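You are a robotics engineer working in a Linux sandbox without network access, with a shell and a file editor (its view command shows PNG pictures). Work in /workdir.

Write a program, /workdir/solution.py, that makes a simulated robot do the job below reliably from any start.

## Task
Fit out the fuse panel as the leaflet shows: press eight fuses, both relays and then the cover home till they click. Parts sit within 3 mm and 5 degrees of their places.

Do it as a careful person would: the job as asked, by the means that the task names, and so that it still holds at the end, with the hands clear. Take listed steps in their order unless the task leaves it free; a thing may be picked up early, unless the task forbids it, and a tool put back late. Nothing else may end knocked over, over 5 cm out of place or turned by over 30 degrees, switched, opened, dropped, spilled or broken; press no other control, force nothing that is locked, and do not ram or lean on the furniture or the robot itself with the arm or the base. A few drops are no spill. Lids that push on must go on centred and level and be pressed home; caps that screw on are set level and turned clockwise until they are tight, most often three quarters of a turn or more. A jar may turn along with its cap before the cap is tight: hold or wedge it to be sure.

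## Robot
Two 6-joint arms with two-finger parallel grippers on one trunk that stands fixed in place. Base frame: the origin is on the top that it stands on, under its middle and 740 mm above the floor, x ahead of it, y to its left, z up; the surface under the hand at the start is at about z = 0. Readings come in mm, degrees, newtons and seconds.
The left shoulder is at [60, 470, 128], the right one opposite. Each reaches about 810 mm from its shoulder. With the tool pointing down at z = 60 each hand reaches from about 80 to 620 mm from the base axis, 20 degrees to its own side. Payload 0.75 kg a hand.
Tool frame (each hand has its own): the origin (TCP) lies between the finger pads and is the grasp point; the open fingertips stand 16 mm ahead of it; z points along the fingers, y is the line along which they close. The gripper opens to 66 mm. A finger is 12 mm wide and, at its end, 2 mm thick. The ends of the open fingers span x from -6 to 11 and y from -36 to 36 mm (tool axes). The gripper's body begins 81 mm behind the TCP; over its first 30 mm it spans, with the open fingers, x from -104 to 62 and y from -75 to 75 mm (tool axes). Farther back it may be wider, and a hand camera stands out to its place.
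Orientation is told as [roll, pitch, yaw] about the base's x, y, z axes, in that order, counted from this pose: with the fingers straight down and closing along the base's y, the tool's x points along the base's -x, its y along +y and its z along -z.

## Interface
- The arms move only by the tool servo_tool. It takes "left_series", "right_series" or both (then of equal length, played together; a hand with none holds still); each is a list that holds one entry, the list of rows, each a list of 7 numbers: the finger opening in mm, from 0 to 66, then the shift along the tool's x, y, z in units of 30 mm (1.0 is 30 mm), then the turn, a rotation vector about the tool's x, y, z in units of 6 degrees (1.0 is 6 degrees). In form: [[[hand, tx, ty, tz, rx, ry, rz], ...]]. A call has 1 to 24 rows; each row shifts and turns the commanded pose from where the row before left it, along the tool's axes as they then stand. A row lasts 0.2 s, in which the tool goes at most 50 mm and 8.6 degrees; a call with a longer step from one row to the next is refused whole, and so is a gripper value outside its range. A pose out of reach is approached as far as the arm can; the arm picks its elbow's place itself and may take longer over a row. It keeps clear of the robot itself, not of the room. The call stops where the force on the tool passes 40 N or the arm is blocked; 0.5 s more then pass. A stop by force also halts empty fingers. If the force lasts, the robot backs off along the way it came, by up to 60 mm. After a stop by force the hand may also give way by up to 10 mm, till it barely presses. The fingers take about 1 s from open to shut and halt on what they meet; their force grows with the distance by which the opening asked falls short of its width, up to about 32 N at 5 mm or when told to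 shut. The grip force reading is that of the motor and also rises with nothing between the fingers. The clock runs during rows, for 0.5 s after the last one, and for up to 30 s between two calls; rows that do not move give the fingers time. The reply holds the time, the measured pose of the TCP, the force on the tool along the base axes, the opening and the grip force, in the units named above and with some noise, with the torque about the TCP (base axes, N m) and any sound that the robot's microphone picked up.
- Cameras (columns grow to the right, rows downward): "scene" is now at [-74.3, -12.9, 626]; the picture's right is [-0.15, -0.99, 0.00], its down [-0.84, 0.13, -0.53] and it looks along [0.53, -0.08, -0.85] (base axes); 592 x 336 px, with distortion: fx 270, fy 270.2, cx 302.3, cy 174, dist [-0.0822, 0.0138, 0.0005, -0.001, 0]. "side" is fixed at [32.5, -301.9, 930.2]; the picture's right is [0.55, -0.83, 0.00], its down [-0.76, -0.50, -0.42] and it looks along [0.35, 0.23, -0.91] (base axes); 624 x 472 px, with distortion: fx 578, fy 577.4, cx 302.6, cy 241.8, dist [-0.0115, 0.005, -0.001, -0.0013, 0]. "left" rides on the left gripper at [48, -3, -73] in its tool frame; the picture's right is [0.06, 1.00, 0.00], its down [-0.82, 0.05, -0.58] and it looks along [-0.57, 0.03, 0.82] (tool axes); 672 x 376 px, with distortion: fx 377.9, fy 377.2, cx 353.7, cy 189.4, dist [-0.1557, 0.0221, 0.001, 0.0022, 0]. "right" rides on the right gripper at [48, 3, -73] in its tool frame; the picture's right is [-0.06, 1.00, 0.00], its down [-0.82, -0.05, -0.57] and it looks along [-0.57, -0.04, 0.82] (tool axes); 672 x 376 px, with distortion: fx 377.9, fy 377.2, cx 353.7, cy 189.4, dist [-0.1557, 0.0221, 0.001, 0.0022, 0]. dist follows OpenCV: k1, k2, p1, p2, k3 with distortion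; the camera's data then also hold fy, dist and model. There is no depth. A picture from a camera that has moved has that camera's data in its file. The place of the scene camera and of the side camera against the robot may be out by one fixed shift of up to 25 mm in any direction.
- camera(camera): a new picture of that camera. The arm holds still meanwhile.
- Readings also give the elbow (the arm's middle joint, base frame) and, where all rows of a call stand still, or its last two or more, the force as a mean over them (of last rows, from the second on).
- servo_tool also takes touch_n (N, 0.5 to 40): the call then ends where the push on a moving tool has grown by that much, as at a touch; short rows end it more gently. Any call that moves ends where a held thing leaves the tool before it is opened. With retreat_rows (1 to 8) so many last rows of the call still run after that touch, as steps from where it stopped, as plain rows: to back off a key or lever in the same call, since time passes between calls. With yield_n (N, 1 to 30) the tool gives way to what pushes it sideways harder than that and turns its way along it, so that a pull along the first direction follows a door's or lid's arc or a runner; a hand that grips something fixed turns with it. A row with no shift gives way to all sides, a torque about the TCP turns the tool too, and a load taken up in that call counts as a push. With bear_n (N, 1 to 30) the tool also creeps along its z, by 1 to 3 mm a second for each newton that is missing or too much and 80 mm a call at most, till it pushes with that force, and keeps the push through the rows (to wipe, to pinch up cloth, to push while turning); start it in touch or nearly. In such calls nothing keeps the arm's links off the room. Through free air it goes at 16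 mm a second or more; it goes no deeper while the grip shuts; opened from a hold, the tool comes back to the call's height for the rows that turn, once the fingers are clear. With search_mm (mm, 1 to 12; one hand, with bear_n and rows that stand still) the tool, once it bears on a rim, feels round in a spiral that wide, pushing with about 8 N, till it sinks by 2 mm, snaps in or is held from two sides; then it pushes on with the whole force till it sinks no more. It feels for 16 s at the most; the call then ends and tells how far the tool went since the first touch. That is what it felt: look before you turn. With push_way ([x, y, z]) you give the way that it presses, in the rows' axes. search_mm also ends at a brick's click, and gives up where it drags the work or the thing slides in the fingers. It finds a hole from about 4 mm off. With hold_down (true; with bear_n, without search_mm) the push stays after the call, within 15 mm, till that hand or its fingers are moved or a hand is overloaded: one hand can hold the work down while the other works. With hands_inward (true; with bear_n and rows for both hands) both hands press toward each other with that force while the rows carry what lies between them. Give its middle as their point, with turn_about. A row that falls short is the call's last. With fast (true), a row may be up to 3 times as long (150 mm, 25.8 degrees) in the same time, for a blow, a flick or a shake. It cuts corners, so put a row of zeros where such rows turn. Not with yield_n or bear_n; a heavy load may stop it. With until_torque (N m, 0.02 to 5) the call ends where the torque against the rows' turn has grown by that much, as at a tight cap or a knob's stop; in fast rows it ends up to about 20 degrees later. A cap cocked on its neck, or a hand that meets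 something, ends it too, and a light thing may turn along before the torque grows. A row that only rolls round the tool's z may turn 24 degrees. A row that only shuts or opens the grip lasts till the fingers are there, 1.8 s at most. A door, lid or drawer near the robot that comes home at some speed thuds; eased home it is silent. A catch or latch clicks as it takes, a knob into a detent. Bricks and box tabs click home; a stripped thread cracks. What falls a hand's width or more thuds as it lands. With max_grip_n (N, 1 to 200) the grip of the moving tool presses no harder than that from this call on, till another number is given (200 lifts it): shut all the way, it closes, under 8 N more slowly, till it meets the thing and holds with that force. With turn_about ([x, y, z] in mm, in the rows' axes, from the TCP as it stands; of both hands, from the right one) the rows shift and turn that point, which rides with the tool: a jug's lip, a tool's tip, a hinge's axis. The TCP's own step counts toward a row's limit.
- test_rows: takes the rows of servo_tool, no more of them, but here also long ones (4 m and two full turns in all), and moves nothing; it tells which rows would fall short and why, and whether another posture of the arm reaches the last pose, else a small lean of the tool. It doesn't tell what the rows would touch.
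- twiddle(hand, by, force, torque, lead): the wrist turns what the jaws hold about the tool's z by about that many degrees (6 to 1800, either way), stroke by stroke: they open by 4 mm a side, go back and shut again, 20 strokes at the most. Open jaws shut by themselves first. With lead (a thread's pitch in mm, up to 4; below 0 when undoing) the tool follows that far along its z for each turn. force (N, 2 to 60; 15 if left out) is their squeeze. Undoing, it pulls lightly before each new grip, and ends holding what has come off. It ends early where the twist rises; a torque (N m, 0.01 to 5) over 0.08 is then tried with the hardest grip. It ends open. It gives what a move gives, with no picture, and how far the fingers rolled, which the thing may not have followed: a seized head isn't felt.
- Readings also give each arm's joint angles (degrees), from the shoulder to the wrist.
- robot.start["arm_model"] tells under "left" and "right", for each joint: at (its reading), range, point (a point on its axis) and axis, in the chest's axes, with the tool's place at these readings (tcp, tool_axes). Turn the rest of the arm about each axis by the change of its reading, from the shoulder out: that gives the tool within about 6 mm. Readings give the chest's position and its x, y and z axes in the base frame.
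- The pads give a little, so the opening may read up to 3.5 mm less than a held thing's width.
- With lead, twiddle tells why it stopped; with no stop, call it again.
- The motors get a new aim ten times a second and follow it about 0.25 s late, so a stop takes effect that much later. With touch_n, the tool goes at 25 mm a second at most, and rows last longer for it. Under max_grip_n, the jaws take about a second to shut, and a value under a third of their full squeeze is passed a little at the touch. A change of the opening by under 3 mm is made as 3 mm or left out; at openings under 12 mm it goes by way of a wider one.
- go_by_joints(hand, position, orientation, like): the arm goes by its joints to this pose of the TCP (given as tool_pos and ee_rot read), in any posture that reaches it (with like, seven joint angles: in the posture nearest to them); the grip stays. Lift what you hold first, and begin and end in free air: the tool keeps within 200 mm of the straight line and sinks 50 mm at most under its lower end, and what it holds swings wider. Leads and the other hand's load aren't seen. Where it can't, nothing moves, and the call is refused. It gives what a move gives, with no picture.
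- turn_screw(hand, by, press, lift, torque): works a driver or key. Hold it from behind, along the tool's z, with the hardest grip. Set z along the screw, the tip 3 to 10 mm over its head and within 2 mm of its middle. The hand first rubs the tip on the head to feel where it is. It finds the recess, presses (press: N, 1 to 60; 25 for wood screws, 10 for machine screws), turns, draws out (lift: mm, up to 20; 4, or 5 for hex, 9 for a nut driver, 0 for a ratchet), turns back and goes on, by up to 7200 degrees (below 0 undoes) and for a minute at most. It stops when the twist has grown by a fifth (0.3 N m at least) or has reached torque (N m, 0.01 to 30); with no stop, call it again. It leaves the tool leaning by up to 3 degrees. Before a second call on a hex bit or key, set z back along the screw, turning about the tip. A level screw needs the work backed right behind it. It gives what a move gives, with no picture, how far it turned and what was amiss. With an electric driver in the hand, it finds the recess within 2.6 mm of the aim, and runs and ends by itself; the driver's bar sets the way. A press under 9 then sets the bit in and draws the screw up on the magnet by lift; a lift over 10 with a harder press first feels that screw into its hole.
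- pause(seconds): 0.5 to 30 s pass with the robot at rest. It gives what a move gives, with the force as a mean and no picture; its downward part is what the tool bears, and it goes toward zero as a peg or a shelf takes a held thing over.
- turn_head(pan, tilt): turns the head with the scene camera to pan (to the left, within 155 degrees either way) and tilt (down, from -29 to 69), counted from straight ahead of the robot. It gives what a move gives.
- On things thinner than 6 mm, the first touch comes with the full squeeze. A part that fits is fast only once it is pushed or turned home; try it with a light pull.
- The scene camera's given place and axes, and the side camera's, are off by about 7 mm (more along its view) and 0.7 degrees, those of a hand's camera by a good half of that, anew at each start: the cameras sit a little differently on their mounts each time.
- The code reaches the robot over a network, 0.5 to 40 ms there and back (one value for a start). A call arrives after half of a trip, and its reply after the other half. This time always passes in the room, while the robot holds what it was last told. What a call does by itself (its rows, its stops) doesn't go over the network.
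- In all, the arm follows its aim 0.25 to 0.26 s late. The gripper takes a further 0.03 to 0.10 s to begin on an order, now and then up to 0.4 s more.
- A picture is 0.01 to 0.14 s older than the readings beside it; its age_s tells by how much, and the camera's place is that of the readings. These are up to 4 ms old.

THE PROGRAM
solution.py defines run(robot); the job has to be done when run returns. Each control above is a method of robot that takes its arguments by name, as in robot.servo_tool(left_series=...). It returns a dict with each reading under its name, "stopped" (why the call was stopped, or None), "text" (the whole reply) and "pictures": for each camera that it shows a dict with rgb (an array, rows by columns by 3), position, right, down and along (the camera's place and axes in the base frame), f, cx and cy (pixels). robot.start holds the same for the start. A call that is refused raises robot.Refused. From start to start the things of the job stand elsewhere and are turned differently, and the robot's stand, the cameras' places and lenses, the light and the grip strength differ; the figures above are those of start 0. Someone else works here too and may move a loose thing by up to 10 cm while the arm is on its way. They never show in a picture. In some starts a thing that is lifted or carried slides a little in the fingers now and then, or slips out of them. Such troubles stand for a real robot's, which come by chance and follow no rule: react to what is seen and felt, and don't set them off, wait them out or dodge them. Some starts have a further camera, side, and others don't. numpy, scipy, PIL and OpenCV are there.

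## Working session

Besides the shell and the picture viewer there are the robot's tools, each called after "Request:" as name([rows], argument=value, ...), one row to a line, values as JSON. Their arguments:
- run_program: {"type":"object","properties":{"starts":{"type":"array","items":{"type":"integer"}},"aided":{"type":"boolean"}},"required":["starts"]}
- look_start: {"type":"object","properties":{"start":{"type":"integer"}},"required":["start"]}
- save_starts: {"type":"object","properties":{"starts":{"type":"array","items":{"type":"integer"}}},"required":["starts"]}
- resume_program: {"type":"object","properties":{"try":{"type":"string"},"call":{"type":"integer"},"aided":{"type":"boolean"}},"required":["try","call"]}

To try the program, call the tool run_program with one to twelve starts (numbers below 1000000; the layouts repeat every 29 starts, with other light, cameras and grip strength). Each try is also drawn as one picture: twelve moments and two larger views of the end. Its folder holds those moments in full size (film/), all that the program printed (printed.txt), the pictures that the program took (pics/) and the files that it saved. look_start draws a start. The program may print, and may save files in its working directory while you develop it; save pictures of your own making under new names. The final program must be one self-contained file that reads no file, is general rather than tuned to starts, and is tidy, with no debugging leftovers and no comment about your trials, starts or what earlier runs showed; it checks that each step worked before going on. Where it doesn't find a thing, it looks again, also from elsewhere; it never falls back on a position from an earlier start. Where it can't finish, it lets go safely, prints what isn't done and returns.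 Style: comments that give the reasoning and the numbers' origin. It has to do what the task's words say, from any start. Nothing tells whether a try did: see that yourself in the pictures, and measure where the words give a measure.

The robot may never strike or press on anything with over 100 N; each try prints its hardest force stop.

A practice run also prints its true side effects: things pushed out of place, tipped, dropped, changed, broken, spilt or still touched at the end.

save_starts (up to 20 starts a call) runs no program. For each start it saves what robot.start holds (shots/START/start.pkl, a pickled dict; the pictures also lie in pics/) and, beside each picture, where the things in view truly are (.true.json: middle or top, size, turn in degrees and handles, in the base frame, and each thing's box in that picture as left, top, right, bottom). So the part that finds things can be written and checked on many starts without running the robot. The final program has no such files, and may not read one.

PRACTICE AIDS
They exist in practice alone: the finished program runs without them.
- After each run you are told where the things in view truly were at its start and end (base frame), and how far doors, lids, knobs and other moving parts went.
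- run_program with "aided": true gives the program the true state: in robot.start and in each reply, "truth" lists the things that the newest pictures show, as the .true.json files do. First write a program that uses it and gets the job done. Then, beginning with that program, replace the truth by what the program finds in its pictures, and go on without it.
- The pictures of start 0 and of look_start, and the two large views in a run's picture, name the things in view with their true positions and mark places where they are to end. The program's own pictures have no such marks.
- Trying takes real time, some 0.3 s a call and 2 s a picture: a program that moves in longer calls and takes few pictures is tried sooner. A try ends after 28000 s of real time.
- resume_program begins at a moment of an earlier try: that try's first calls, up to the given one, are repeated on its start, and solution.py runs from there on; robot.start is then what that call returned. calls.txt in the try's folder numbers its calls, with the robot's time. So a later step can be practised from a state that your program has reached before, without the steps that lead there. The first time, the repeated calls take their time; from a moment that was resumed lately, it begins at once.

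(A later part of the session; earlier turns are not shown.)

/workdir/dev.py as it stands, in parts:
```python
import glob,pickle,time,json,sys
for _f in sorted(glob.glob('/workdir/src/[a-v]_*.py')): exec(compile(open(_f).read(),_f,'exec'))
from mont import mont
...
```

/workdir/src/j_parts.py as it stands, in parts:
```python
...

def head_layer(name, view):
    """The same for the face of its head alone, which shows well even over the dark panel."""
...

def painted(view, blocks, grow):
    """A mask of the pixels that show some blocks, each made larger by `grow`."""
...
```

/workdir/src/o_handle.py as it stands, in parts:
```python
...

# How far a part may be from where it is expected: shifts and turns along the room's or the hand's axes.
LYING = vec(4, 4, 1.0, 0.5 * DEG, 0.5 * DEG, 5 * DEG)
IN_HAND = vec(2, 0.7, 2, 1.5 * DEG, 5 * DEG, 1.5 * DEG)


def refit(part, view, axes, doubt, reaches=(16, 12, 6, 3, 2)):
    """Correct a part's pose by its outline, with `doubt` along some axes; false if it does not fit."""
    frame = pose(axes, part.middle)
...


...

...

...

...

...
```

```bash
cd /workdir && cat > /tmp/p1.py <<'EOF'
import sys; sys.path.insert(0,'/workdir')
from ed import *
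repl('j_parts.py','def head_layer','def painted','''def head_layer(name, view, upright=True):
    """The same for the face of its head alone. Glare may hide a fuse's hue, but not that its head
    is in the shade while it lies, and brighter than the panel while it stands. A relay's is white."""
    light = view.tone.mean(2)
    if name == "relay":
        return view, light, 0.05, [RELAY.head]
    return view, body_layer(name, view)[1] + 0.5 * view.tone.max(2) if upright else 1.1 - light, 0.045, [FUSE.head]


''')
repl('o_handle.py','# How far a part may be','def come_down_on','''# How far a part may be from where it is expected: shifts and turns along the room's or the hand's axes.
LYING = vec(4, 4, 1.0, 0.5 * DEG, 0.5 * DEG, 5 * DEG)
PINCHED = vec(2, 0.7, 2, 1.5 * DEG, 0.3 * DEG, 1.5 * DEG)
SWUNG = vec(2, 0.7, 2, 1.5 * DEG, 5 * DEG, 1.5 * DEG)


def refit(part, view, axes, doubt, reaches=(16, 12, 6, 3, 2)):
    """Correct a part's pose by its outline, with `doubt` along some axes; false if it does not fit."""
    frame = pose(axes, part.middle)
    local = inv(frame) @ part.pose
    sight = part.middle - view.pose[:3, 3]
    layers = [body_layer(part.name, view)]
    if sight @ part.pose[:3, 0] > 0.7 * norm(sight):
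        layers.append(head_layer(part.name, view, upright=False))
    layers = [(*layer, [apply(local, solid) for solid in solids]) for *layer, solids in layers]
    fits = []
    for way in (0 * X, X, -X, Y, -Y):  # edges are found from 4 mm off, and it may be farther than that
        fits.append(fit_outline(layers, frame, doubt, reaches, nudged(frame, np.r_[1.3 * way * doubt[:3], 0, 0, 0])))
        if np.mean(fits[-1][1]) > 0.75:
            break
    found, shares = max(fits, key=lambda fit: sum(fit[1]))
    dbg('  refit', TAG[0], np.round(shares, 2), difference(frame, found) / np.repeat((1, DEG), 3)); note(part=found @ local, name=part.name)  #D
    if max(shares) > 0.45:
        part.pose = found @ local
    return max(shares) > 0.45


''')
sub('o_handle.py','''    TAG[0] = 't0'; refit(Part(part.name, part.pose), arm.look(), np.eye(3), LYING)  #D
''','')
sub('o_handle.py','''    if not refit(part, arm.look(), arm.hand[:3, :3], IN_HAND, (12, 8, 4, 2)):
''','''    view = arm.look()
    # A swing about the closing line hardly shows from here, so it is only sought once all else fits.
    if not (refit(part, view, arm.hand[:3, :3], PINCHED, (12, 8, 4, 2)) and refit(part, view, arm.hand[:3, :3], SWUNG, (4, 3, 2))):
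''')
repl('o_handle.py','def head_shows','def fix_by_words','''def sight_head(name, view, p, reach):
    """How much of a standing part's head shows near that pose, and how far off across its thickness."""
    found, (share,) = fit_outline([head_layer(name, view)], p, vec(0.1, reach, 2, DEG, DEG, DEG), (10, 6, 3, 2))
    dbg('  head', round(share, 2), difference(p, found)[1:3]); note(part=found, name=name)  #D
    return share, difference(p, found)[2]


def shows_seated(name, view, seat):
    """Whether a part stands in that seat. One that has toppled there shares under 0.6 of the outline."""
    share, off = sight_head(name, view, shifted(seat, Z), 1.5)
    return share > 0.7 and abs(off) < 1.5


def check_grip(arm, view):
    """Allow for a small slide of the upright part in the fingers; after a large one it is taken anew."""
    share, off = sight_head(arm.held.name, view, view.pose @ arm.tips @ arm.in_hand, 0.75)
    if share < 0.45 or abs(off) > 0.9:
        raise Setback("the part has slid in the fingers")
    # It swings about the middle of the pads, some 15 mm over its head. Less than 0.2 mm is mostly noise.
    swing = rot(-Y * off ** 3 / (off ** 2 + 0.2 ** 2) / 15)
    arm.in_hand = arm.in_hand @ pose(swing, swing @ X * 15 - X * 15)


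''')
repl('o_handle.py','def press','def stands_in','''def press(arm, point, most, ledge=np.inf):
    """Push straight down at a point, 3 N harder each time, till something clicks; then ease off.

    A hand that stalls over the height `ledge` is not pushed on: the part would topple.
    """
    start, spring, clicks, heights = arm.aim, arm.yielding(-Z, point), arm.clicks, [arm.hand[2, 3]] * 2
    for force in range(3, most + 1, 3):
        arm.play([start + spring * force])
        dbg('  press', force, arm.hand[:3, 3], arm.force, arm.gap)  #D
        heights.append(arm.hand[2, 3])
        stalled = arm.force[2] > 15 and heights[-1] > max(ledge, heights[-3] - 0.6) and force > 3
        if arm.clicks > clicks or stalled or norm(arm.force) > 33:  # the robot stops by itself at 40 N
            break
    arm.play([start])
    return arm.clicks > clicks


def seat_held(arm, seat, entry, point, most, ledge=np.inf):
    """Steer what is held down into its seat, which it enters `entry` higher, and press.

    Returns whether it clicked, and where it was as against the seat when it first met something.
    """
    clicks, goal, lag, met = arm.clicks, seat @ inv(arm.in_hand), 0.0, None
    for _ in range(12):
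        height = arm.hand[2, 3] - goal[2, 3] - 2
        arm.steer(shifted(goal, Z * height))
        off = (arm.hand @ arm.in_hand)[:3, 3] - seat[:3, 3]
        lag = max(lag + off[2] - height, 0) * (off[2] < entry)  # higher up only the joints' friction holds it back
        met = off if met is None or lag < 1 else met
        dbg('  down', round(height, 1), off[:2], round(off[2], 1), arm.force)  #D
        if lag > 4.5 or off[2] < 1 or arm.force[2] > 15 or arm.clicks > clicks:
            break
    return arm.clicks > clicks or press(arm, point, most, goal[2, 3] + ledge), met


def likeliest_slot(misses):
    """Where to aim next, from the places at which the pins have landed beside their slot.

    The slot catches them from 1.3 mm off. They are least sure along x, as the part may swing that way.
    """
    places = grid((-3, 3), (-3, 3), 0.25, 0)
    odds = np.exp(-0.5 * norm(places / vec(0.9, 0.5, 1)) ** 2)
    for miss in misses:
        odds *= 1.03 - np.exp(-(norm(places - miss * vec(1, 1, 0)) / 1.3) ** 4)
    return places.reshape(-1, 3)[cv2.GaussianBlur(odds, (0, 0), 3).argmax()]


def insert(arm, room, part, seat):
    """Stand the held part in its socket and press it till it clicks; then let go."""
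    entry = PLATE_TOP + part.shape.whole[0, 1] - part.shape.seated  # this high over its seat the pins meet the plate
    TAG[0] = 'ins'  #D
    # Over the far row the fingers hide most of the words, so the first look is from between the rows.
    lookout = shifted(seat @ inv(arm.in_hand), vec(min(-seat[0, 3], 0), 0, entry + 14))
    travel(arm, room, shifted(lookout, Z * 8))
    arm.sink(lookout, 1.5)
    fix_by_words(arm)
    misses, measured = [], arm.in_hand
    while len(misses) < 4:
        aimed = shifted(seat, likeliest_slot(misses))
        arm.sink(shifted(aimed @ inv(arm.in_hand), Z * (entry + 4)))
        arm.in_hand = measured
        check_grip(arm, fix_by_words(arm))
        # Pins that are in their slots have sunk to 4.6 mm over the seat by 15 N.
        clicked, met = seat_held(arm, aimed, entry, seat[:3, 3], 24, ledge=4.8)
        proud = (arm.hand @ arm.in_hand)[2, 3] - seat[2, 3]
        if clicked or (proud < 4 and shows_seated(part.name, fix_by_words(arm), seat)):
            let_go(arm, opening(2 * part.shape.half[1], 3), 45)
            arm.trim, part.pose, part.home = np.eye(4), seat, clicked
            TAG[0] = 'up'; shows_seated(part.name, fix_by_words(arm), seat); arm.trim = np.eye(4)  #D
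            if clicked:
                return
            raise room.lose(part, part.middle, "the part stands in its socket but has not clicked")
        misses.append(met + aimed[:3, 3] - seat[:3, 3])
        dbg('  MISSED', proud, misses[-1], likeliest_slot(misses)); arm.look()  #D
        arm.shift(Z * 25)
    raise Setback("the pins do not find their slots")


''')
sub('o_handle.py','return head_shows(name, view, shifted(seat, Z), 1.5)','return shows_seated(name, view, seat)')
repl('o_handle.py','            clicks = arm.clicks\n            arm.sink(shifted(hand, -Z * 3))','            arm.shift(Z * 45)','''            clicks = arm.clicks
            arm.sink(shifted(hand, -Z * 3))
            part.home = arm.clicks > clicks or press(arm, top, 27)
''')
sub('p_cover.py','clicked = seat_held(arm, seat, entry, apply(seat, Z * COVER[2][1]), 30)','clicked, _ = seat_held(arm, seat, entry, apply(seat, Z * COVER[2][1]), 30)')
repl('q_job.py','        if name in room.last_seen and norm','            room.parts.append','''        # A part that was lost while it went in may have stayed standing in the socket.
        lost_there, self.inserting = self.inserting and name in room.last_seen, False
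        if lost_there and stands_in(self.arms, room, name, seat):
            del room.last_seen[name]
''')
sub('q_job.py','''        insert(arm, room, part, seat)
''','''        self.inserting = True
        insert(arm, room, part, seat)
        self.inserting = False
''')
sub('q_job.py','''for side in ("right", "left")]
''','''for side in ("right", "left")]
        self.inserting = False
''')
EOF
python3 /tmp/p1.py && ./build.sh x_log.py && cat > e1.py <<'EOF'
from dev import *
for m in ([],[vec(0,0,0)],[vec(.5,.1,0)],[vec(1,1.5,0)],[vec(0,0,0),vec(-1.2,0,0)],[vec(0,0,0),vec(-1.2,0,0),vec(1.2,.3,0)]): print(m,likeliest_slot(m))
off=0.6; swing = rot(-Y * off ** 3 / (off ** 2 + 0.2 ** 2) / 15); p=pose(swing, swing @ X * 15 - X * 15); print(apply(p,[(0,0,0),(18.8,0,0)]))
dbg=lambda *a:None
D=[d for d in crops() if d['tag']=='lift']
R=[]
for d in D:
    part=Part(d['name'],d['P']); H=d['hand']
    # start from a square part, 1 mm off
    L=inv(H)@d['P']; t=np.round(np.arctan2(L[2,0],-L[0,0])/DEG/2.5)*2.5
    part.pose=shifted(d['P'],vec(.7,0,-.7))
    if d['run'] in('018:16','018:19') and d['name']=='brown':
        g=upright_grip(FUSE,47.5*DEG); part.pose=pose(H[:3,:3]@g[:3,:3].T,d['P'][:3,3])
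    P0=part.pose
    a=refit(part,d['v'],H[:3,:3],PINCHED,(12,8,4,2)); b=refit(part,d['v'],H[:3,:3],SWUNG,(4,3,2))
    e=difference(d['P'],part.pose)/np.repeat((1,DEG),3); R.append(e)
    if not(a and b) or abs(e[4])>1.5 or abs(e[2])>.4: print(d['run'],round(d['t']),d['name'],a,b,e,difference(P0,part.pose)/np.repeat((1,DEG),3))
print(np.percentile(R,(5,50,95),axis=0))
EOF
python3 e1.py
```

```text
[] [0. 0. 0.]
[array([0., 0., 0.])] [-1.25  0.    0.  ]
[array([0.5, 0.1, 0. ])] [-1.  0.  0.]
[array([1. , 1.5, 0. ])] [0. 0. 0.]
[array([0., 0., 0.]), array([-1.2,  0. ,  0. ])] [1.25 0.   0.  ]
[array([0., 0., 0.]), array([-1.2,  0. ,  0. ]), array([1.2, 0.3, 0. ])] [ 0.5  -0.75  0.  ]
[[-0.01  0.    0.54]
 [18.78  0.    1.22]]
      refit  [0.85 0.94] [-0.76  0.63 -0.13  0.32  0.23  0.21]
      refit  [0.86 0.92] [ 0.05 -0.01 -0.1   0.26  0.14  0.06]
      refit  [1.   0.93] [-1.11  0.57  0.42  0.6  -0.02  0.33]
      refit  [1.   0.93] [ 0.02  0.13 -0.04 -0.96 -0.02 -0.52]
      refit  [0.86 0.94] [-0.78  0.62 -0.17  0.33  0.49  0.14]
      refit  [0.86 0.9 ] [ 0.21  0.02 -0.42  0.06  0.28 -0.01]
      refit  [0.92 0.95] [-0.83  0.67 -0.02  0.16  0.19 -0.02]
      refit  [0.94 0.95] [ 0.1   0.02 -0.2  -0.05  0.14 -0.05]
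      refit  [0.84 0.93] [-0.78  0.67 -0.11  0.36  0.26  0.04]
      refit  [0.84 0.95] [ 0.08  0.02 -0.15  0.05  0.18  0.02]
      refit  [0.93 0.91] [-0.86  0.68  0.03 -0.04  0.3  -0.07]
      refit  [0.91 0.91] [ 0.08 -0.03 -0.15  0.26  0.23  0.11]
      refit  [0.94 0.77] [-0.77  0.64 -0.17  0.12  0.33  0.24]
      refit  [0.92 0.79] [ 0.23  0.02 -0.46  0.    0.39 -0.08]
      refit  [1. 1.] [-1.03  0.58  0.33  0.22 -0.04 -0.1 ]
      refit  [1. 1.] [-0.02  0.01  0.03 -0.01 -0.04 -0.01]
      refit  [0.96 1.  ] [-0.74 -0.61 -0.24 -0.01  0.   -0.01]
      refit  [0.96 1.  ] [ 0.   -0.   -0.    0.   -0.01  0.01]
      refit  [1. 1.] [-0.48  0.67 -0.5   0.17  0.    0.11]
      refit  [1. 1.] [-0.01  0.    0.01 -0.   -0.   -0.02]
      refit  [0.77 0.76] [-1.06  0.63  0.41  0.37  0.34 -0.49]
      refit  [0.77 0.76] [ 0.15  0.04 -0.31 -0.23  0.28 -0.05]
      refit  [1.   0.95] [-1.56  0.61  1.59 -0.36 -0.55 -0.35]
      refit  [1. 1.] [-0.52 -0.09  1.04 -0.09 -0.65 -0.03]
018:11 404 orange True True [ 3.15 -0.25 -1.19  0.04 -1.2   0.58] [ 3.33  0.43 -0.5   0.04 -1.2   0.58]
      refit  [0.85 0.89] [-0.98  0.64  0.41  0.67 -0.26  0.08]
      refit  [0.85 0.94] [-0.12 -0.03  0.25  0.46 -0.23  0.19]
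018:11 471 blue True True [ 1.08  0.02 -0.42 -0.6  -0.48 -1.  ] [ 1.25  0.71  0.27 -0.6  -0.48 -1.  ]
      refit  [0.89 0.69] [-0.82  0.68 -0.04  0.19  0.37 -0.06]
      refit  [0.88 0.69] [ 0.22  0.06 -0.47 -0.43  0.49 -0.39]
      refit  [0.77 0.9 ] [-0.84  0.75  0.01 -0.33  0.3  -0.72]
      refit  [0.77 0.89] [ 0.11 -0.01 -0.23  0.07  0.22 -0.01]
      refit  [0.98 1.  ] [-1.35  0.57  1.05 -0.   -0.38 -0.01]
      refit  [0.98 1.  ] [-0.22  0.01  0.45 -0.08 -0.29 -0.05]
018:11 691 red True True [ 1.84 -0.07 -0.71  0.01 -0.67  0.09] [ 2.18  0.56 -0.03  0.01 -0.67  0.09]
      refit  [1.   0.81] [-0.89  0.63  0.3   0.06  0.08  0.23]
      refit  [1.   0.81] [ 0.04  0.02 -0.08 -0.03  0.1  -0.04]
      refit  [1. 1.] [-0.87  0.66  0.1   0.17  0.15  0.06]
      refit  [1. 1.] [ 0.03 -0.04 -0.06  0.49  0.07  0.22]
      refit  [0.97 1.  ] [-0.48  0.71 -0.49  0.02 -0.   -0.  ]
      refit  [0.97 1.  ] [-0.01  0.01  0.01 -0.05  0.   -0.03]
      refit  [1. 1.] [-0.5  -0.7  -0.47 -0.05 -0.01 -0.03]
      refit  [1. 1.] [ 0.   -0.01 -0.01  0.04  0.    0.02]
      refit  [0.89 1.  ] [-0.84  0.63  0.07  0.71  0.01  0.22]
      refit  [0.87 1.  ] [-0.02 -0.02  0.04  0.4  -0.    0.18]
      refit  [1.   0.84] [-0.83  0.55  0.05  0.69  0.08  0.23]
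      refit  [1.   0.84] [ 0.08  0.04 -0.17 -0.53  0.07 -0.23]
      refit  [0.83 1.  ] [-0.91  0.44  0.22  0.68 -0.01  0.12]
      refit  [0.84 1.  ] [-0.03  0.12  0.06 -0.44 -0.09 -0.23]
      refit  [0.91 1.  ] [-0.89  0.64  0.21  0.3   0.05  0.14]
      refit  [0.91 1.  ] [ 0.01 -0.   -0.02  0.07  0.01  0.  ]
      refit  [0.84 0.98] [-0.89  0.58  0.2   0.45 -0.1  -0.04]
      refit  [0.84 0.98] [-0.1  -0.02  0.21  0.27 -0.11  0.1 ]
      refit  [0.98 1.  ] [-1.07  0.55  0.6   0.31 -0.24  0.1 ]
      refit  [0.98 1.  ] [-0.16  0.09  0.35 -0.29 -0.21 -0.16]
018:14 849 red True True [ 1.38 -0.05 -0.52 -0.06 -0.45  0.02] [ 1.54  0.64  0.17 -0.06 -0.45  0.02]
      refit  [1.   0.83] [-1.02  0.62  0.69  0.04 -0.37  0.09]
      refit  [1.   0.86] [-0.14  0.04  0.3  -0.08 -0.31 -0.02]
018:14 920 yellow True True [ 1.54 -0.05 -0.63  0.08 -0.68 -0.02] [ 1.53  0.66  0.05  0.08 -0.68 -0.02]
      refit  [1. 1.] [-1.03 -0.51  0.52 -1.51 -0.07 -0.92]
      refit  [1. 1.] [-0.01 -0.    0.01 -0.48 -0.07 -0.22]
      refit  [1. 1.] [-0.47  0.71 -0.5   0.01 -0.    0.  ]
      refit  [1. 1.] [ 0.    0.   -0.   -0.01  0.   -0.01]
      refit  [1. 1.] [-0.47  0.71 -0.5   0.02  0.    0.  ]
      refit  [1. 1.] [-0.    0.    0.   -0.01 -0.   -0.  ]
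      refit  [0.88 1.  ] [-1.32  0.49  1.04  0.38 -0.48  0.15]
      refit  [0.87 1.  ] [-0.29  0.05  0.61  0.28 -0.41  0.13]
018:16 329 green True True [ 1.98 -0.01 -0.81 -0.27 -0.88 -0.68] [ 2.3   0.61 -0.11 -0.27 -0.88 -0.68]
      refit  [1.   0.86] [-1.35  0.01  1.07  0.18 -0.36 -0.02]
      refit  [1.   0.84] [-0.4   0.83  0.86 -0.2  -0.51 -0.07]
018:16 418 orange True True [ 2.27  0.2  -0.91 -0.04 -0.86  0.08] [ 2.6   0.83 -0.22 -0.04 -0.86  0.08]
      refit  [1.   0.93] [-1.37  0.    1.11  0.08 -0.36 -0.09]
      refit  [1.   0.91] [-0.4   0.57  0.87 -0.36 -0.57 -0.19]
018:16 530 orange True True [ 2.32 -0.1  -0.94  0.   -0.94  0.39] [ 2.65  0.52 -0.24  0.   -0.94  0.39]
      refit  [0.8 1. ] [-1.03 -0.64  0.19 -0.16  0.29 -0.08]
      refit  [0.8 1. ] [ 0.08  0.01 -0.16 -0.05  0.17 -0.02]
      refit  [0.98 1.  ] [-1.19  0.5   0.7   0.13 -0.15 -0.02]
      refit  [0.98 1.  ] [-0.09  0.    0.19 -0.04 -0.13  0.  ]
018:16 625 red True True [ 1.21 -0.12 -0.45 -0.08 -0.28 -0.05] [ 1.54  0.51  0.23 -0.08 -0.28 -0.05]
      refit  [0.84 0.93] [-1.1   0.67  0.57  0.25 -0.26 -0.01]
      refit  [0.84 0.95] [-0.13  0.    0.26  0.06 -0.23  0.04]
018:16 698 blue True True [ 1.12  0.07 -0.47 -0.2  -0.48 -0.24] [ 1.46  0.69  0.23 -0.2  -0.48 -0.24]
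      refit  [0.94 1.  ] [-0.72  0.71 -0.23  0.26  0.39  0.02]
      refit  [0.93 1.  ] [ 0.14 -0.   -0.3   0.15  0.28  0.02]
      refit  [0.98 0.92] [-1.09  0.63  0.65  0.53 -0.1   0.06]
      refit  [0.98 0.88] [-0.09  0.06  0.2  -0.42 -0.13 -0.16]
018:16 860 yellow True True [ 1.26  0.   -0.41 -0.15 -0.23 -0.02] [ 1.41  0.7   0.28 -0.15 -0.23 -0.02]
      refit  [0.48 1.  ] [ 0.03 -0.02  0.09  0.01  0.03 -0.01]
      refit  [0.48 1.  ] [-0.03 -0.01  0.32  0.03  0.96  0.02]
018:16 1007 brown True True [  0.34  -0.02  -0.07   0.08 -16.54   0.14] [ 0.3  -0.02 -0.17 -0.02  0.99 -0.03]
      refit  [0.53 1.  ] [-0.25 -0.    0.53  0.09  0.01 -0.11]
      refit  [0.53 1.  ] [-0.   -0.01  0.1   0.05  0.35  0.02]
      refit  [0.45 1.  ] [ 0.06 -0.    0.01 -0.03 -0.    0.01]
      refit  [0.45 1.  ] [ 0.02 -0.   -0.07 -0.01 -0.17 -0.01]
018:16 1206 brown True True [ -0.09  -0.    -0.06   0.12 -17.17   0.14] [-0.1  -0.   -0.03  0.02 -0.17  0.03]
      refit  [0.9 1. ] [-0.95  0.58  0.25 -0.06  0.02 -0.21]
      refit  [0.9 1. ] [ 0.03  0.02 -0.05  0.03  0.01  0.03]
      refit  [1.   0.93] [-1.82  0.57  1.94 -0.28 -0.74 -0.1 ]
      refit  [1.   0.93] [-0.62 -0.17  1.22 -0.16 -0.68 -0.02]
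018:18 443 orange True True [ 3.64 -0.27 -1.3   0.21 -1.43  0.39] [ 3.97  0.35 -0.6   0.21 -1.43  0.39]
      refit  [0.84 1.  ] [-0.86  0.57  0.07 -0.27  0.07 -0.15]
      refit  [0.84 1.  ] [ 0.03 -0.   -0.07 -0.06  0.06 -0.02]
      refit  [0.92 0.88] [-0.5   0.66 -0.62 -0.53  0.49 -0.26]
      refit  [0.92 0.89] [ 0.54  0.06 -1.08 -0.67  0.63 -0.45]
018:18 584 red True True [-1.27 -0.11  0.61  0.36  1.12  1.35] [-1.21  0.59  1.3   0.36  1.12  1.35]
      refit  [0.84 1.  ] [-0.86  0.5   0.09  0.31  0.05  0.18]
      refit  [0.84 1.  ] [ 0.09  0.03 -0.18  0.16  0.1   0.09]
      refit  [0.91 0.83] [-0.67  0.67 -0.28  0.04  0.35  0.16]
      refit  [0.9  0.84] [ 0.12  0.04 -0.25 -0.32  0.33 -0.18]
      refit  [1.   0.86] [-1.35  0.01  1.07  0.24 -0.3   0.06]
      refit  [1.   0.88] [-0.57  0.54  1.15  0.07 -0.61  0.01]
018:18 809 yellow True True [ 2.77 -0.1  -0.98 -0.17 -0.91 -0.28] [ 2.92  0.59 -0.28 -0.17 -0.91 -0.28]
      refit  [0.97 1.  ] [-0.86  0.6   0.06  0.63  0.25  0.26]
      refit  [0.97 1.  ] [ 0.09  0.   -0.18  0.32  0.13  0.13]
      refit  [1. 1.] [-0.62  0.68 -0.36  0.01 -0.    0.01]
      refit  [1. 1.] [ 0.    0.   -0.   -0.01  0.   -0.01]
      refit  [1. 1.] [-0.48  0.71 -0.5  -0.   -0.   -0.  ]
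      refit  [1. 1.] [ 0.    0.   -0.   -0.01  0.   -0.01]
      refit  [0.87 0.92] [-0.85  0.62  0.12  0.26 -0.08 -0.07]
      refit  [0.87 0.92] [-0.04 -0.01  0.09  0.07 -0.08  0.01]
      refit  [1.   0.95] [-1.1   0.47  0.71  0.19 -0.26 -0.01]
      refit  [1.   0.95] [-0.18 -0.01  0.4   0.11 -0.29  0.05]
018:19 428 orange True True [ 1.53 -0.21 -0.62 -0.18 -0.55 -0.25] [ 1.7   0.48  0.08 -0.18 -0.55 -0.25]
      refit  [0.84 0.95] [-0.91  0.63  0.27  0.14 -0.17 -0.09]
      refit  [0.84 0.93] [-0.12 -0.04  0.28  0.16 -0.23  0.06]
      refit  [0.97 1.  ] [-1.02  0.42  0.5  -0.17 -0.11 -0.3 ]
      refit  [0.95 0.98] [-0.18  0.01  0.4   0.25 -0.23  0.21]
018:19 574 red True True [ 1.32 -0.25 -0.51 -0.11 -0.34  0.01] [ 1.48  0.43  0.19 -0.11 -0.34  0.01]
      refit  [0.83 1.  ] [-1.28  0.    1.11  0.06 -0.5  -0.15]
      refit  [0.83 1.  ] [-0.53 -0.01  1.13 -0.02 -0.63 -0.06]
018:19 646 blue True True [ 2.71 -0.71 -1.08 -0.19 -1.13  0.11] [ 2.86 -0.02 -0.38 -0.19 -1.13  0.11]
      refit  [0.95 0.91] [-1.24  0.44  0.88  0.09 -0.33 -0.01]
      refit  [0.97 0.91] [-0.31 -0.1   0.69 -0.05 -0.41  0.05]
018:19 730 red True True [ 1.88 -0.28 -0.76  0.01 -0.75 -0.04] [ 2.21  0.35 -0.07  0.01 -0.75 -0.04]
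      refit  [0.94 0.93] [-1.54  0.19  1.21 -0.02 -0.26  0.15]
      refit  [0.94 0.92] [-0.21 -0.03  0.45  0.15 -0.28  0.05]
018:19 763 yellow True True [ 1.74 -0.05 -0.7   0.05 -0.54 -0.23] [ 2.41  0.16 -0.    0.05 -0.54 -0.23]
      refit  [0.48 1.  ] [-0.65  0.36  1.48  0.24 -0.19 -0.99]
      refit  [0.48 1.  ] [-0.03 -0.01 -0.25 -0.1  -1.42 -0.11]
018:19 834 brown True True [  1.45   0.29  -0.14  -0.66 -15.98   0.18] [ 1.37  0.29 -0.49 -0.92 -1.61  0.63]
      refit  [0.88 1.  ] [-0.85  0.66  0.08  0.25  0.06  0.11]
      refit  [0.88 1.  ] [ 0.01 -0.01 -0.02  0.24  0.05  0.11]
      refit  [0.95 0.86] [-0.28 -0.05 -0.61  0.74  0.01  0.55]
      refit  [0.95 0.88] [ 0.11 -0.02 -0.2   0.34  0.08  0.12]
      refit  [1.   0.93] [-1.18  0.59  0.8   0.61 -0.32  0.24]
      refit  [1.   0.93] [-0.14 -0.04  0.29  0.35 -0.21  0.15]
018:21 551 orange True True [ 1.54 -0.03 -0.57 -0.4  -0.52 -0.96] [ 1.71  0.65  0.12 -0.4  -0.52 -0.96]
      refit  [0.86 1.  ] [-1.24  0.52  0.94 -0.17 -0.51 -0.08]
      refit  [0.84 1.  ] [-0.36 -0.11  0.71  0.18 -0.44  0.09]
018:21 615 blue True True [ 2.16 -0.29 -0.81  0.   -0.95 -0.01] [ 2.3   0.41 -0.12  0.   -0.95 -0.01]
      refit  [0.76 1.  ] [-1.28  0.56  1.14  0.77 -0.44  0.63]
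      refit  [0.73 1.  ] [-0.31 -0.04  0.61  0.37 -0.42  0.18]
018:21 714 red True True [ 2.38 -0.08 -0.88 -0.24 -0.86 -1.39] [ 2.36  0.65 -0.21 -0.24 -0.86 -1.39]
      refit  [0.83 0.98] [-1.4   0.54  1.14  0.17 -0.63 -0.03]
      refit  [0.84 1.  ] [-0.46 -0.08  0.91  0.84 -0.58  0.43]
018:21 798 blue True True [ 2.42 -0.05 -0.95 -0.43 -1.21 -1.01] [ 2.76  0.57 -0.26 -0.43 -1.21 -1.01]
      refit  [0.97 1.  ] [-1.25  0.52  1.08  0.57 -0.53  0.2 ]
      refit  [0.95 1.  ] [-0.44  0.01  0.87  0.58 -0.49  0.27]
018:21 854 red True True [ 2.6  -0.07 -0.96 -0.47 -1.01 -1.15] [ 2.58  0.64 -0.27 -0.47 -1.01 -1.15]
      refit  [1.   0.86] [-1.28  0.56  1.14  0.35 -0.56  0.05]
      refit  [0.97 0.95] [-0.86 -0.28  1.74 -0.12 -0.98 -0.12]
018:21 931 yellow True True [ 3.57 -0.46 -1.34 -0.23 -1.54 -0.11] [ 3.55  0.26 -0.66 -0.23 -1.54 -0.11]
      refit  [0.98 1.  ] [-1.09  0.58  0.59  0.35 -0.15  0.16]
      refit  [0.95 1.  ] [-0.17  0.11  0.33  0.09 -0.2   0.01]
018:21 998 brown True True [ 1.39  0.05 -0.4  -0.16 -0.35 -0.44] [ 1.53  0.73  0.29 -0.16 -0.35 -0.44]
      refit  [0.92 1.  ] [-0.94  0.65  0.23  0.1   0.05 -0.01]
      refit  [0.92 1.  ] [-0.01  0.01  0.03 -0.    0.01  0.01]
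      refit  [1. 1.] [-0.91  0.59  0.19  0.37  0.06  0.18]
      refit  [1. 1.] [ 0.01 -0.   -0.03  0.18  0.04  0.08]
      refit  [1. 1.] [-0.48  0.71 -0.49  0.04  0.01  0.02]
      refit  [1. 1.] [-0.    0.01  0.01 -0.04 -0.   -0.02]
      refit  [1. 1.] [-0.47  0.71 -0.49  0.04 -0.    0.02]
      refit  [1. 1.] [ 0.    0.   -0.   -0.01  0.   -0.01]
      refit  [0.89 1.  ] [-1.51  0.4   1.22  0.01 -0.66  0.08]
      refit  [0.89 1.  ] [-0.24  0.03  0.46 -0.33 -0.33 -0.12]
018:22 328 green True True [ 1.94 -0.11 -0.74  0.2  -1.    0.25] [ 2.43  0.39 -0.04  0.2  -1.    0.25]
      refit  [1.   0.98] [-0.92  0.67  0.39 -0.08 -0.3   0.06]
      refit  [1.   0.98] [-0.1   0.01  0.2  -0.17 -0.16 -0.08]
018:22 411 orange True True [ 1.16 -0.05 -0.43  0.17 -0.46  0.19] [ 1.14  0.67  0.26  0.17 -0.46  0.19]
      refit  [1.   0.85] [-0.97  0.66  0.82  0.   -0.7   0.19]
      refit  [0.97 0.9 ] [-0.55  0.12  1.07  0.85 -0.65  0.41]
018:22 468 orange True True [ 2.79  0.29 -1.07 -0.17 -1.35 -1.03] [ 2.41  0.9  -0.39 -0.17 -1.35 -1.03]
      refit  [0.84 1.  ] [-0.93  0.63  0.2   0.07  0.1  -0.03]
      refit  [0.84 1.  ] [ 0.05  0.02 -0.1  -0.1   0.06 -0.03]
      refit  [0.97 1.  ] [-1.65 -0.01  1.27 -0.14 -0.17 -0.17]
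      refit  [0.95 1.  ] [-0.1   0.18  0.18 -0.29 -0.12 -0.17]
018:22 629 red True True [ 1.56 -0.04 -0.5   0.05 -0.29  0.54] [ 2.27  0.1   0.19  0.05 -0.29  0.54]
      refit  [0.84 1.  ] [-0.72  0.71  0.03  0.39 -0.28  0.06]
      refit  [0.84 1.  ] [-0.11  0.1   0.22 -0.51 -0.16 -0.28]
      refit  [1. 1.] [-0.94  0.7   0.45  0.02 -0.31 -0.05]
      refit  [1. 1.] [-0.13  0.02  0.25 -0.17 -0.19 -0.08]
018:22 896 red True True [ 1.26 -0.02 -0.47  0.02 -0.5   0.19] [ 1.25  0.7   0.21  0.02 -0.5   0.19]
      refit  [0.98 1.  ] [-0.95  0.69  0.44  0.08 -0.3  -0.05]
      refit  [0.98 1.  ] [-0.11  0.02  0.21 -0.12 -0.19 -0.07]
018:22 953 red True True [ 1.21 -0.01 -0.46 -0.05 -0.48  0.11] [ 1.21  0.7   0.23 -0.05 -0.48  0.11]
      refit  [0.98 1.  ] [-1.16  0.61  0.65  0.24 -0.05 -0.01]
      refit  [0.98 1.  ] [-0.05  0.03  0.1  -0.09 -0.06 -0.05]
      refit  [0.95 1.  ] [-1.18 -0.6   0.96 -0.29 -0.29 -0.05]
      refit  [0.94 1.  ] [-0.23 -0.04  0.48 -0.14 -0.25 -0.06]
018:22 1134 brown True True [ 2.02  0.03 -0.67  0.2  -0.54  0.39] [ 2.02 -0.69  0.01  0.2  -0.54  0.39]
      refit  [1. 1.] [-1.03 -0.61  0.62 -0.37 -0.07 -0.07]
      refit  [1. 1.] [-0.08 -0.01  0.17 -0.15 -0.08 -0.07]
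018:22 1222 brown True True [ 1.34  0.05 -0.41  0.25 -0.15  0.47] [ 1.33 -0.67  0.27  0.25 -0.15  0.47]
      refit  [0.95 1.  ] [-0.85  0.65  0.03  0.24  0.21  0.09]
      refit  [0.95 1.  ] [ 0.04  0.01 -0.08  0.04  0.07  0.02]
      refit  [1. 1.] [-0.48  0.71 -0.49  0.01  0.    0.  ]
      refit  [1. 1.] [-0.    0.    0.   -0.01 -0.   -0.  ]
      refit  [1. 1.] [-0.6   0.69 -0.38  0.   -0.    0.  ]
      refit  [1. 1.] [-0.    0.    0.   -0.01 -0.   -0.  ]
      refit  [0.9 0.9] [-0.64  0.72 -0.23  0.16  0.24  0.11]
      refit  [0.9 0.9] [ 0.09 -0.02 -0.19 -0.13  0.15 -0.04]
      refit  [1. 1.] [-1.23  0.29  0.78  0.34 -0.24  0.1 ]
      refit  [1.   0.98] [-0.15  0.05  0.31  0.24 -0.18  0.13]
018:25 432 orange True True [ 1.4  -0.21 -0.53 -0.25 -0.42 -0.57] [ 1.75  0.4   0.16 -0.25 -0.42 -0.57]
      refit  [0.88 0.91] [-0.77  0.47  0.06  0.07  0.16  0.02]
      refit  [0.89 0.91] [ 0.17  0.18 -0.37 -1.2   0.2  -0.55]
      refit  [0.88 1.  ] [-0.98  0.01  0.33  0.26 -0.01  0.11]
      refit  [0.89 0.98] [ 0.02  0.47 -0.04 -0.52 -0.   -0.29]
      refit  [1.   0.93] [-0.98  0.01  0.23  0.12  0.17  0.07]
      refit  [1.   0.93] [ 0.09  0.53 -0.17 -0.04  0.12 -0.04]
      refit  [0.82 1.  ] [-1.14  0.    0.62  0.   -0.21  0.01]
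      refit  [0.85 1.  ] [-0.24  0.52  0.45 -0.25 -0.23 -0.18]
018:27 479 blue True True [ 1.57 -0.2  -0.51  0.05 -0.45  0.29] [ 1.73  0.49  0.19  0.05 -0.45  0.29]
      refit  [0.93 1.  ] [-0.98  0.01  0.43  0.25 -0.12  0.09]
      refit  [0.94 0.98] [-0.1   0.56  0.19  0.03 -0.12 -0.06]
      refit  [0.92 1.  ] [-0.72  0.67 -0.09  0.36  0.14 -0.  ]
      refit  [0.92 1.  ] [ 0.06 -0.   -0.11  0.1   0.12  0.05]
      refit  [0.95 1.  ] [-0.82  0.01  0.14  0.18 -0.04  0.12]
      refit  [0.95 0.98] [-0.09  0.61  0.17 -0.04 -0.07 -0.07]
      refit  [1.   0.89] [-1.32 -0.01  1.06 -0.03 -0.28 -0.13]
      refit  [1.   0.89] [-0.52  0.69  0.96 -0.35 -0.46 -0.18]
018:27 697 yellow True True [ 2.73 -0.07 -0.89  0.05 -0.74  0.49] [ 2.73  0.64 -0.2   0.05 -0.74  0.49]
      refit  [1.   0.94] [-1.44  0.    1.3  -0.11 -0.45 -0.01]
      refit  [1.   0.93] [-0.47  0.6   0.89 -0.2  -0.45 -0.16]
018:27 767 yellow True True [ 2.91 -0.15 -0.96  0.09 -0.9   0.33] [ 2.9   0.57 -0.27  0.09 -0.9   0.33]
      refit  [0.92 1.  ] [-0.74  0.63 -0.07  0.43  0.09  0.19]
      refit  [0.92 1.  ] [ 0.07 -0.   -0.14  0.16  0.07  0.08]
      refit  [1. 1.] [-0.48  0.71 -0.49  0.01 -0.    0.01]
      refit  [1. 1.] [ 0.    0.   -0.   -0.01  0.   -0.01]
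      refit  [1. 1.] [-0.73  0.62 -0.25  0.02  0.    0.01]
      refit  [1. 1.] [-0.    0.    0.   -0.01 -0.   -0.01]
      refit  [0.88 1.  ] [-0.74  0.68 -0.1  -0.12 -0.04 -0.09]
      refit  [0.88 1.  ] [-0.02 -0.05  0.04  0.62 -0.03  0.27]
      refit  [1.   0.88] [-1.61  0.52  1.58 -0.28 -0.61 -0.16]
      refit  [1.  0.9] [-0.45 -0.03  0.93 -0.11 -0.74 -0.03]
018:28 444 orange True True [ 2.88 -0.15 -1.15  0.14 -1.35  0.4 ] [ 3.23  0.45 -0.45  0.14 -1.35  0.4 ]
      refit  [0.83 1.  ] [-1.09  0.01  0.66  0.18 -0.48  0.02]
      refit  [0.84 1.  ] [-0.2   0.64  0.43  0.1  -0.35 -0.01]
018:28 508 blue True True [ 1.53 -0.01 -0.62 -0.18 -0.82 -0.21] [ 1.69  0.68  0.08 -0.18 -0.82 -0.21]
      refit  [0.95 1.  ] [-1.55 -0.01  1.57 -0.25 -0.7  -0.16]
      refit  [0.93 1.  ] [-0.48  0.62  0.99 -0.24 -0.62 -0.24]
018:28 573 red True True [ 3.11 -0.15 -1.15  0.05 -1.32  0.63] [ 3.26  0.54 -0.46  0.05 -1.32  0.63]
      refit  [0.83 0.93] [-0.82  0.68  0.12  0.13 -0.26  0.05]
      refit  [0.84 0.97] [-0.06  0.01  0.13  0.01 -0.14 -0.01]
      refit  [1.   0.98] [-0.94  0.63  0.28  0.08 -0.01 -0.06]
      refit  [1. 1.] [-0.01  0.04  0.02 -0.23 -0.   -0.16]
      refit  [0.98 0.98] [-1.41  0.    1.31  0.12 -0.55 -0.07]
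      refit  [1.   0.95] [-0.35  0.65  0.73  0.05 -0.51 -0.06]
018:28 763 yellow True True [ 2.53 -0.03 -1.   -0.21 -1.06 -0.03] [ 2.69  0.67 -0.31 -0.21 -1.06 -0.03]
      refit  [1.   0.98] [-1.01  0.52  0.41  0.15 -0.05  0.14]
      refit  [1.   0.98] [-0.09  0.03  0.18  0.21 -0.09  0.09]
      refit  [1. 1.] [-0.47  0.72 -0.49  0.02 -0.    0.01]
      refit  [1. 1.] [-0.    0.    0.   -0.01 -0.   -0.01]
      refit  [1. 1.] [-0.61  0.69 -0.36  0.01 -0.    0.01]
      refit  [1. 1.] [-0.    0.    0.   -0.01  0.   -0.01]
      refit  [0.9 1. ] [-1.13  0.67  0.5  -0.9   0.04 -0.44]
      refit  [0.92 1.  ] [ 0.01  0.06 -0.01 -0.7   0.01 -0.33]
      refit  [1.   0.93] [-1.25  0.56  0.75 -0.13 -0.07 -0.07]
      refit  [1.   0.93] [-0.11 -0.    0.21 -0.13 -0.1   0.01]
018:8 440 orange True True [ 1.3  -0.1  -0.44  0.14 -0.17  0.23] [ 1.65  0.52  0.25  0.14 -0.17  0.23]
      refit  [0.81 1.  ] [-1.87  0.01  1.89 -0.06 -0.07  0.14]
      refit  [0.79 1.  ] [-0.26  0.5   0.51 -0.32 -0.16 -0.12]
018:8 509 blue True True [ 2.85 -0.15 -0.95  0.28 -0.23  0.24] [ 3.2   0.47 -0.26  0.28 -0.23  0.24]
      refit  [1. 1.] [-1.4  -0.    1.04 -0.18 -0.15  0.06]
      refit  [1. 1.] [-0.17  0.53  0.34 -0.17 -0.14 -0.09]
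018:8 576 red True True [ 1.73 -0.13 -0.59  0.22 -0.29  0.27] [ 2.08  0.49  0.09  0.22 -0.29  0.27]
      refit  [0.84 0.98] [-1.17  0.56  0.72  0.11 -0.04 -0.21]
      refit  [0.84 0.98] [-0.06  0.06  0.14 -0.2  -0.07 -0.13]
018:8 639 blue True True [ 1.31 -0.11 -0.43 -0.17 -0.11  0.31] [ 1.48  0.58  0.25 -0.17 -0.11  0.31]
      refit  [1.   0.96] [-1.25 -0.    0.85  0.02 -0.09 -0.14]
      refit  [1.   0.98] [-0.17  0.5   0.33 -0.21 -0.15 -0.19]
018:8 714 red True True [ 1.66 -0.23 -0.55 -0.09 -0.24  0.37] [ 1.83  0.46  0.14 -0.09 -0.24  0.37]
      refit  [0.98 0.97] [-1.36  0.65  0.99  0.13  0.05  0.05]
      refit  [0.98 0.97] [-0.06  0.02  0.12 -0.18 -0.03 -0.09]
      refit  [1. 1.] [-1.48 -0.4   1.41 -0.06 -0.26 -0.05]
      refit  [1. 1.] [-0.11 -0.01  0.23  0.06 -0.16  0.02]
018:8 964 brown True True [ 1.93  0.2  -0.56 -0.02 -0.42  0.02] [ 2.28 -0.41  0.13 -0.02 -0.42  0.02]
      refit  [1. 1.] [-0.61  0.69 -0.36  0.02 -0.    0.01]
      refit  [1. 1.] [ 0.    0.   -0.   -0.02 -0.   -0.01]
      refit  [1. 1.] [-0.48  0.71 -0.48  0.02 -0.    0.01]
      refit  [1. 1.] [ 0.    0.   -0.   -0.01  0.   -0.01]
      refit  [1. 1.] [-0.46  0.72 -0.49  0.03 -0.    0.02]
      refit  [1. 1.] [ 0.    0.   -0.   -0.02 -0.   -0.01]
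      refit  [1. 1.] [-0.44  0.7  -0.53  0.02 -0.    0.01]
      refit  [1. 1.] [ 0.    0.   -0.   -0.01 -0.   -0.01]
      refit  [0.87 1.  ] [-1.42  0.54  1.3  -0.1  -0.64 -0.05]
      refit  [0.84 1.  ] [-0.33  0.03  0.71  0.04 -0.49  0.07]
017:0 349 green True True [ 2.33 -0.06 -0.96  0.05 -1.14  0.03] [ 2.66  0.56 -0.27  0.05 -1.14  0.03]
      refit  [1.   0.93] [-1.32  0.46  1.02  0.04 -0.39 -0.06]
      refit  [1.   0.91] [-0.21  0.04  0.45  0.27 -0.35  0.16]
017:0 417 orange True True [ 1.79 -0.08 -0.72 -0.15 -0.74 -0.29] [ 2.12  0.54 -0.02 -0.15 -0.74 -0.29]
      refit  [0.85 0.98] [-1.17  0.35  0.8   0.08 -0.34 -0.07]
      refit  [0.86 0.96] [-0.18  0.26  0.39 -0.15 -0.24 -0.06]
017:0 448 blue True True [ 1.58 -0.07 -0.62 -0.04 -0.59  0.14] [ 1.79  0.6   0.08 -0.04 -0.59  0.14]
      refit  [0.85 0.93] [-1.1   0.75  0.79 -0.73 -0.27 -0.34]
      refit  [0.85 0.95] [-0.12  0.03  0.26 -0.72 -0.19 -0.33]
017:0 479 red True True [ 1.54 -0.09 -0.59  0.54 -0.47  1.5 ] [ 1.61  0.63  0.09  0.54 -0.47  1.5 ]
      refit  [0.84 0.93] [-1.05  0.55  0.46  0.39 -0.2   0.19]
      refit  [0.84 0.95] [-0.07  0.11  0.16 -0.99 -0.13 -0.46]
      refit  [0.93 1.  ] [-1.53  0.5   1.51  0.23 -0.38  0.1 ]
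      refit  [0.93 1.  ] [-0.17  0.05  0.36  0.18 -0.24  0.09]
017:0 605 red True True [ 2.18 -0.02 -0.64 -0.11 -0.63 -0.44] [ 2.51  0.61  0.06 -0.11 -0.63 -0.44]
      refit  [0.92 0.56] [ 0.14 -0.22 -2.21 -0.19  0.94  0.3 ]
      refit  [0.9  0.57] [ 0.71  0.15 -1.38  0.39  0.68  0.22]
017:0 668 yellow True True [-3.67  0.53  1.42  0.24  1.62 -0.52] [-3.15  0.02  2.1   0.24  1.62 -0.52]
      refit  [0.45 0.98] [-1.94 -0.41  2.43 -0.16 -0.07  0.01]
      refit  [0.45 1.  ] [ 0.38 -0.13 -1.5   0.01 -2.95  0.02]
017:0 755 brown True True [ 1.44  0.09 -0.56  0.12 -3.01  0.06] [ 1.77 -0.55  0.13  0.12 -3.01  0.06]
      refit  [1. 1.] [-0.72  0.63 -0.24  0.01 -0.    0.01]
      refit  [1. 1.] [ 0.    0.   -0.   -0.01 -0.   -0.01]
      refit  [1. 1.] [-0.59  0.7  -0.38  0.   -0.    0.  ]
      refit  [1. 1.] [ 0.  0.  0. -0.  0. -0.]
      refit  [0.9 1. ] [-0.55 -0.01 -0.48 -0.15  0.41 -0.08]
      refit  [0.9 1. ] [ 0.22  0.48 -0.39 -0.31  0.28 -0.23]
      refit  [1.   0.52] [ 0.08 -0.29 -1.52  0.1   0.47 -0.04]
      refit  [1.   0.51] [ 0.45  0.11 -0.82  0.02  0.38 -0.04]
017:13 430 orange True True [-1.85  0.53  0.7  -0.13  0.85 -0.02] [-2.01 -0.16  1.39 -0.13  0.85 -0.02]
      refit  [0.83 0.96] [-0.83  0.01  0.05  0.21  0.39  0.03]
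      refit  [0.83 0.93] [ 0.32 -0.6  -0.56  0.54  0.35  0.39]
      refit  [0.97 0.98] [-0.34  0.67 -0.91 -0.    0.73 -0.03]
      refit  [0.97 0.98] [ 0.59 -0.06 -1.1  -0.19  0.61 -0.14]
017:13 548 red True True [-1.58 -0.13  0.72  0.01  1.34  0.26] [-1.58  0.59  1.41  0.01  1.34  0.26]
      refit  [0.78 1.  ] [-0.84 -0.01 -0.05 -0.08  0.71 -0.05]
      refit  [0.81 0.98] [ 0.4   0.52 -0.72 -0.3   0.47 -0.26]
      refit  [0.98 0.98] [-0.32  0.7  -0.96  0.07  0.67  0.06]
      refit  [1.   0.95] [ 0.71 -0.1  -1.33 -0.1   0.78 -0.09]
017:13 715 red True True [-1.89 -0.12  0.82 -0.    1.45  0.04] [-1.89  0.6   1.51 -0.    1.45  0.04]
      refit  [0.98 0.78] [-0.57  0.68 -0.51  0.22  0.57  0.14]
      refit  [1.   0.95] [ 1.2  -0.2  -2.28 -0.04  1.2  -0.03]
017:13 793 yellow True True [-2.43 -0.22  1.02 -0.06  1.77 -0.2 ] [-2.42  0.49  1.72 -0.06  1.77 -0.2 ]
      refit  [1. 1.] [-0.97  0.55  0.12  0.06  0.23  0.04]
      refit  [1. 1.] [ 0.09  0.02 -0.16 -0.11  0.12 -0.07]
      refit  [1. 1.] [-0.31 -0.66 -0.66 -0.03 -0.   -0.02]
      refit  [1. 1.] [-0.   -0.01  0.01  0.03 -0.    0.02]
      refit  [1. 1.] [-0.49  0.71 -0.48  0.02 -0.    0.01]
      refit  [1. 1.] [ 0.    0.   -0.01 -0.01  0.   -0.01]
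      refit  [1. 1.] [-0.47  0.71 -0.49  0.01 -0.    0.01]
      refit  [1. 1.] [ 0.    0.   -0.   -0.01  0.   -0.01]
      refit  [1. 1.] [-0.49  0.7  -0.49  0.02 -0.    0.01]
      refit  [1. 1.] [ 0.    0.   -0.   -0.02 -0.   -0.01]
      refit  [0.9  0.98] [-1.28  0.75  1.03 -0.01 -0.47 -0.1 ]
      refit  [0.9  0.98] [-0.18  0.01  0.4   0.05 -0.26  0.01]
017:3 369 green True True [ 1.89  0.07 -0.74 -0.1  -0.73  0.03] [ 2.05  0.75 -0.03 -0.1  -0.73  0.03]
      refit  [1.   0.94] [-0.79  0.62  0.34  0.41 -0.22  0.11]
      refit  [1.   0.94] [-0.05 -0.03  0.1   0.31 -0.12  0.15]
017:3 434 orange True True [ 1.11 -0.02 -0.44 -0.31 -0.35 -0.69] [ 0.9   0.66  0.25 -0.31 -0.35 -0.69]
      refit  [0.69 0.97] [-1.19  0.68  0.71  0.55  0.2  -0.02]
      refit  [0.7  0.98] [ 0.07  0.04 -0.14 -0.24  0.17 -0.14]
      refit  [1.   0.98] [-1.03  0.55  0.47  0.17 -0.04 -0.22]
      refit  [1.   0.98] [-0.05  0.03  0.11  0.22 -0.07  0.1 ]
      refit  [0.68 0.98] [-2.04  0.37  2.33  0.84 -0.13  0.56]
      refit  [0.65 0.98] [-0.09  0.08  0.18 -0.36 -0.13 -0.21]
017:3 656 blue True True [ 2.93 -0.12 -1.03 -0.1  -0.26 -0.59] [ 3.28  0.5  -0.34 -0.1  -0.26 -0.59]
      refit  [1. 1.] [-1.05  0.39  0.48  0.3   0.07 -0.03]
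      refit  [1. 1.] [-0.02  0.02  0.04 -0.04  0.01 -0.01]
      refit  [1. 1.] [-1.69 -0.24  1.95 -0.04 -0.61  0.28]
      refit  [0.98 0.98] [-0.47 -0.31  0.99  1.47 -0.67  0.57]
017:3 813 yellow True True [ 3.29  0.28 -1.08 -0.27 -1.26 -1.64] [ 3.65 -0.35 -0.4  -0.27 -1.26 -1.64]
      refit  [0.55 1.  ] [-1.47 -0.53  1.48 -0.75 -0.33 -0.06]
      refit  [0.54 1.  ] [-0.3   0.07  0.6  -0.11 -0.56 -0.14]
017:3 887 brown True True [ 2.4   0.08 -0.9   0.43 -0.89  0.76] [ 2.73 -0.54 -0.21  0.43 -0.89  0.76]
      refit  [1. 1.] [-0.48  0.71 -0.49  0.03 -0.    0.02]
      refit  [0.99 1.  ] [ 0.    0.01 -0.01 -0.02  0.   -0.02]
      refit  [1. 1.] [-0.6   0.68 -0.38  0.02 -0.    0.01]
      refit  [1. 1.] [ 0.    0.   -0.   -0.01  0.   -0.01]
      refit  [0.89 1.  ] [-1.4   0.64  1.62 -0.28 -1.05 -0.19]
      refit  [0.84 1.  ] [-0.7  -0.16  1.53  0.03 -1.08 -0.  ]
017:7 346 green True True [ 3.76 -0.27 -1.57  0.02 -2.13  0.32] [ 3.74  0.44 -0.88  0.02 -2.13  0.32]
      refit  [1.   0.56] [-0.49  0.47 -0.04  0.43 -0.03  0.02]
      refit  [1.   0.57] [ 0.02  0.02 -0.05 -0.17  0.02 -0.08]
      refit  [0.86 0.95] [-0.83  0.69  0.33 -0.13 -0.42 -0.22]
      refit  [0.84 0.98] [-0.37  0.06  0.83 -0.07 -0.53 -0.04]
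017:7 452 blue True True [ 1.69 -0.   -0.76 -0.05 -0.94  0.33] [ 1.68  0.71 -0.08 -0.05 -0.94  0.33]
      refit  [0.94 0.98] [-1.62  0.56  2.1  -0.77 -1.08 -0.4 ]
      refit  [0.94 1.  ] [-0.64  0.13  1.4   0.06 -0.97  0.15]
017:7 516 red True True [ 4.12 -0.12 -1.67  0.29 -2.06  0.67] [ 4.1   0.6  -0.99  0.29 -2.06  0.67]
      refit  [0.84 0.95] [-1.09  0.8   0.98  0.2  -0.71 -0.07]
      refit  [0.84 0.98] [-0.64  0.16  1.43 -0.32 -1.   -0.17]
017:7 613 blue True True [ 2.96  0.2  -1.31 -0.09 -1.71  0.25] [ 2.94  0.92 -0.63 -0.09 -1.71  0.25]
      refit  [0.9  0.96] [-0.91  0.6   0.44 -0.32 -0.19 -0.25]
      refit  [0.9  0.96] [-0.15  0.1   0.33 -0.28 -0.24 -0.11]
017:7 701 red True True [ 1.31 -0.09 -0.51  0.16 -0.43  0.68] [ 1.3   0.63  0.17  0.16 -0.43  0.68]
      refit  [0.97 0.85] [-0.88  0.69  0.33 -0.06  0.01  0.07]
      refit  [0.97 0.84] [ 0.01  0.03 -0.01 -0.19  0.04 -0.06]
      refit  [1.   0.91] [-0.68  0.64 -0.13 -0.19  0.08 -0.11]
      refit  [1.   0.91] [ 0.03  0.05 -0.07 -0.34  0.08 -0.15]
      refit  [1. 1.] [-0.47  0.71 -0.5  -0.   -0.    0.  ]
      refit  [1. 1.] [-0.  0.  0. -0.  0.  0.]
      refit  [1. 1.] [-0.48  0.7  -0.5   0.01  0.    0.  ]
      refit  [1. 1.] [-0.    0.    0.   -0.01 -0.   -0.  ]
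[[-0.22 -0.26 -1.08 -0.36 -1.42 -0.98]
 [ 0.74 -0.02 -0.23 -0.02 -0.05 -0.  ]
 [ 2.93  0.17  0.21  0.25  0.77  0.66]]
```

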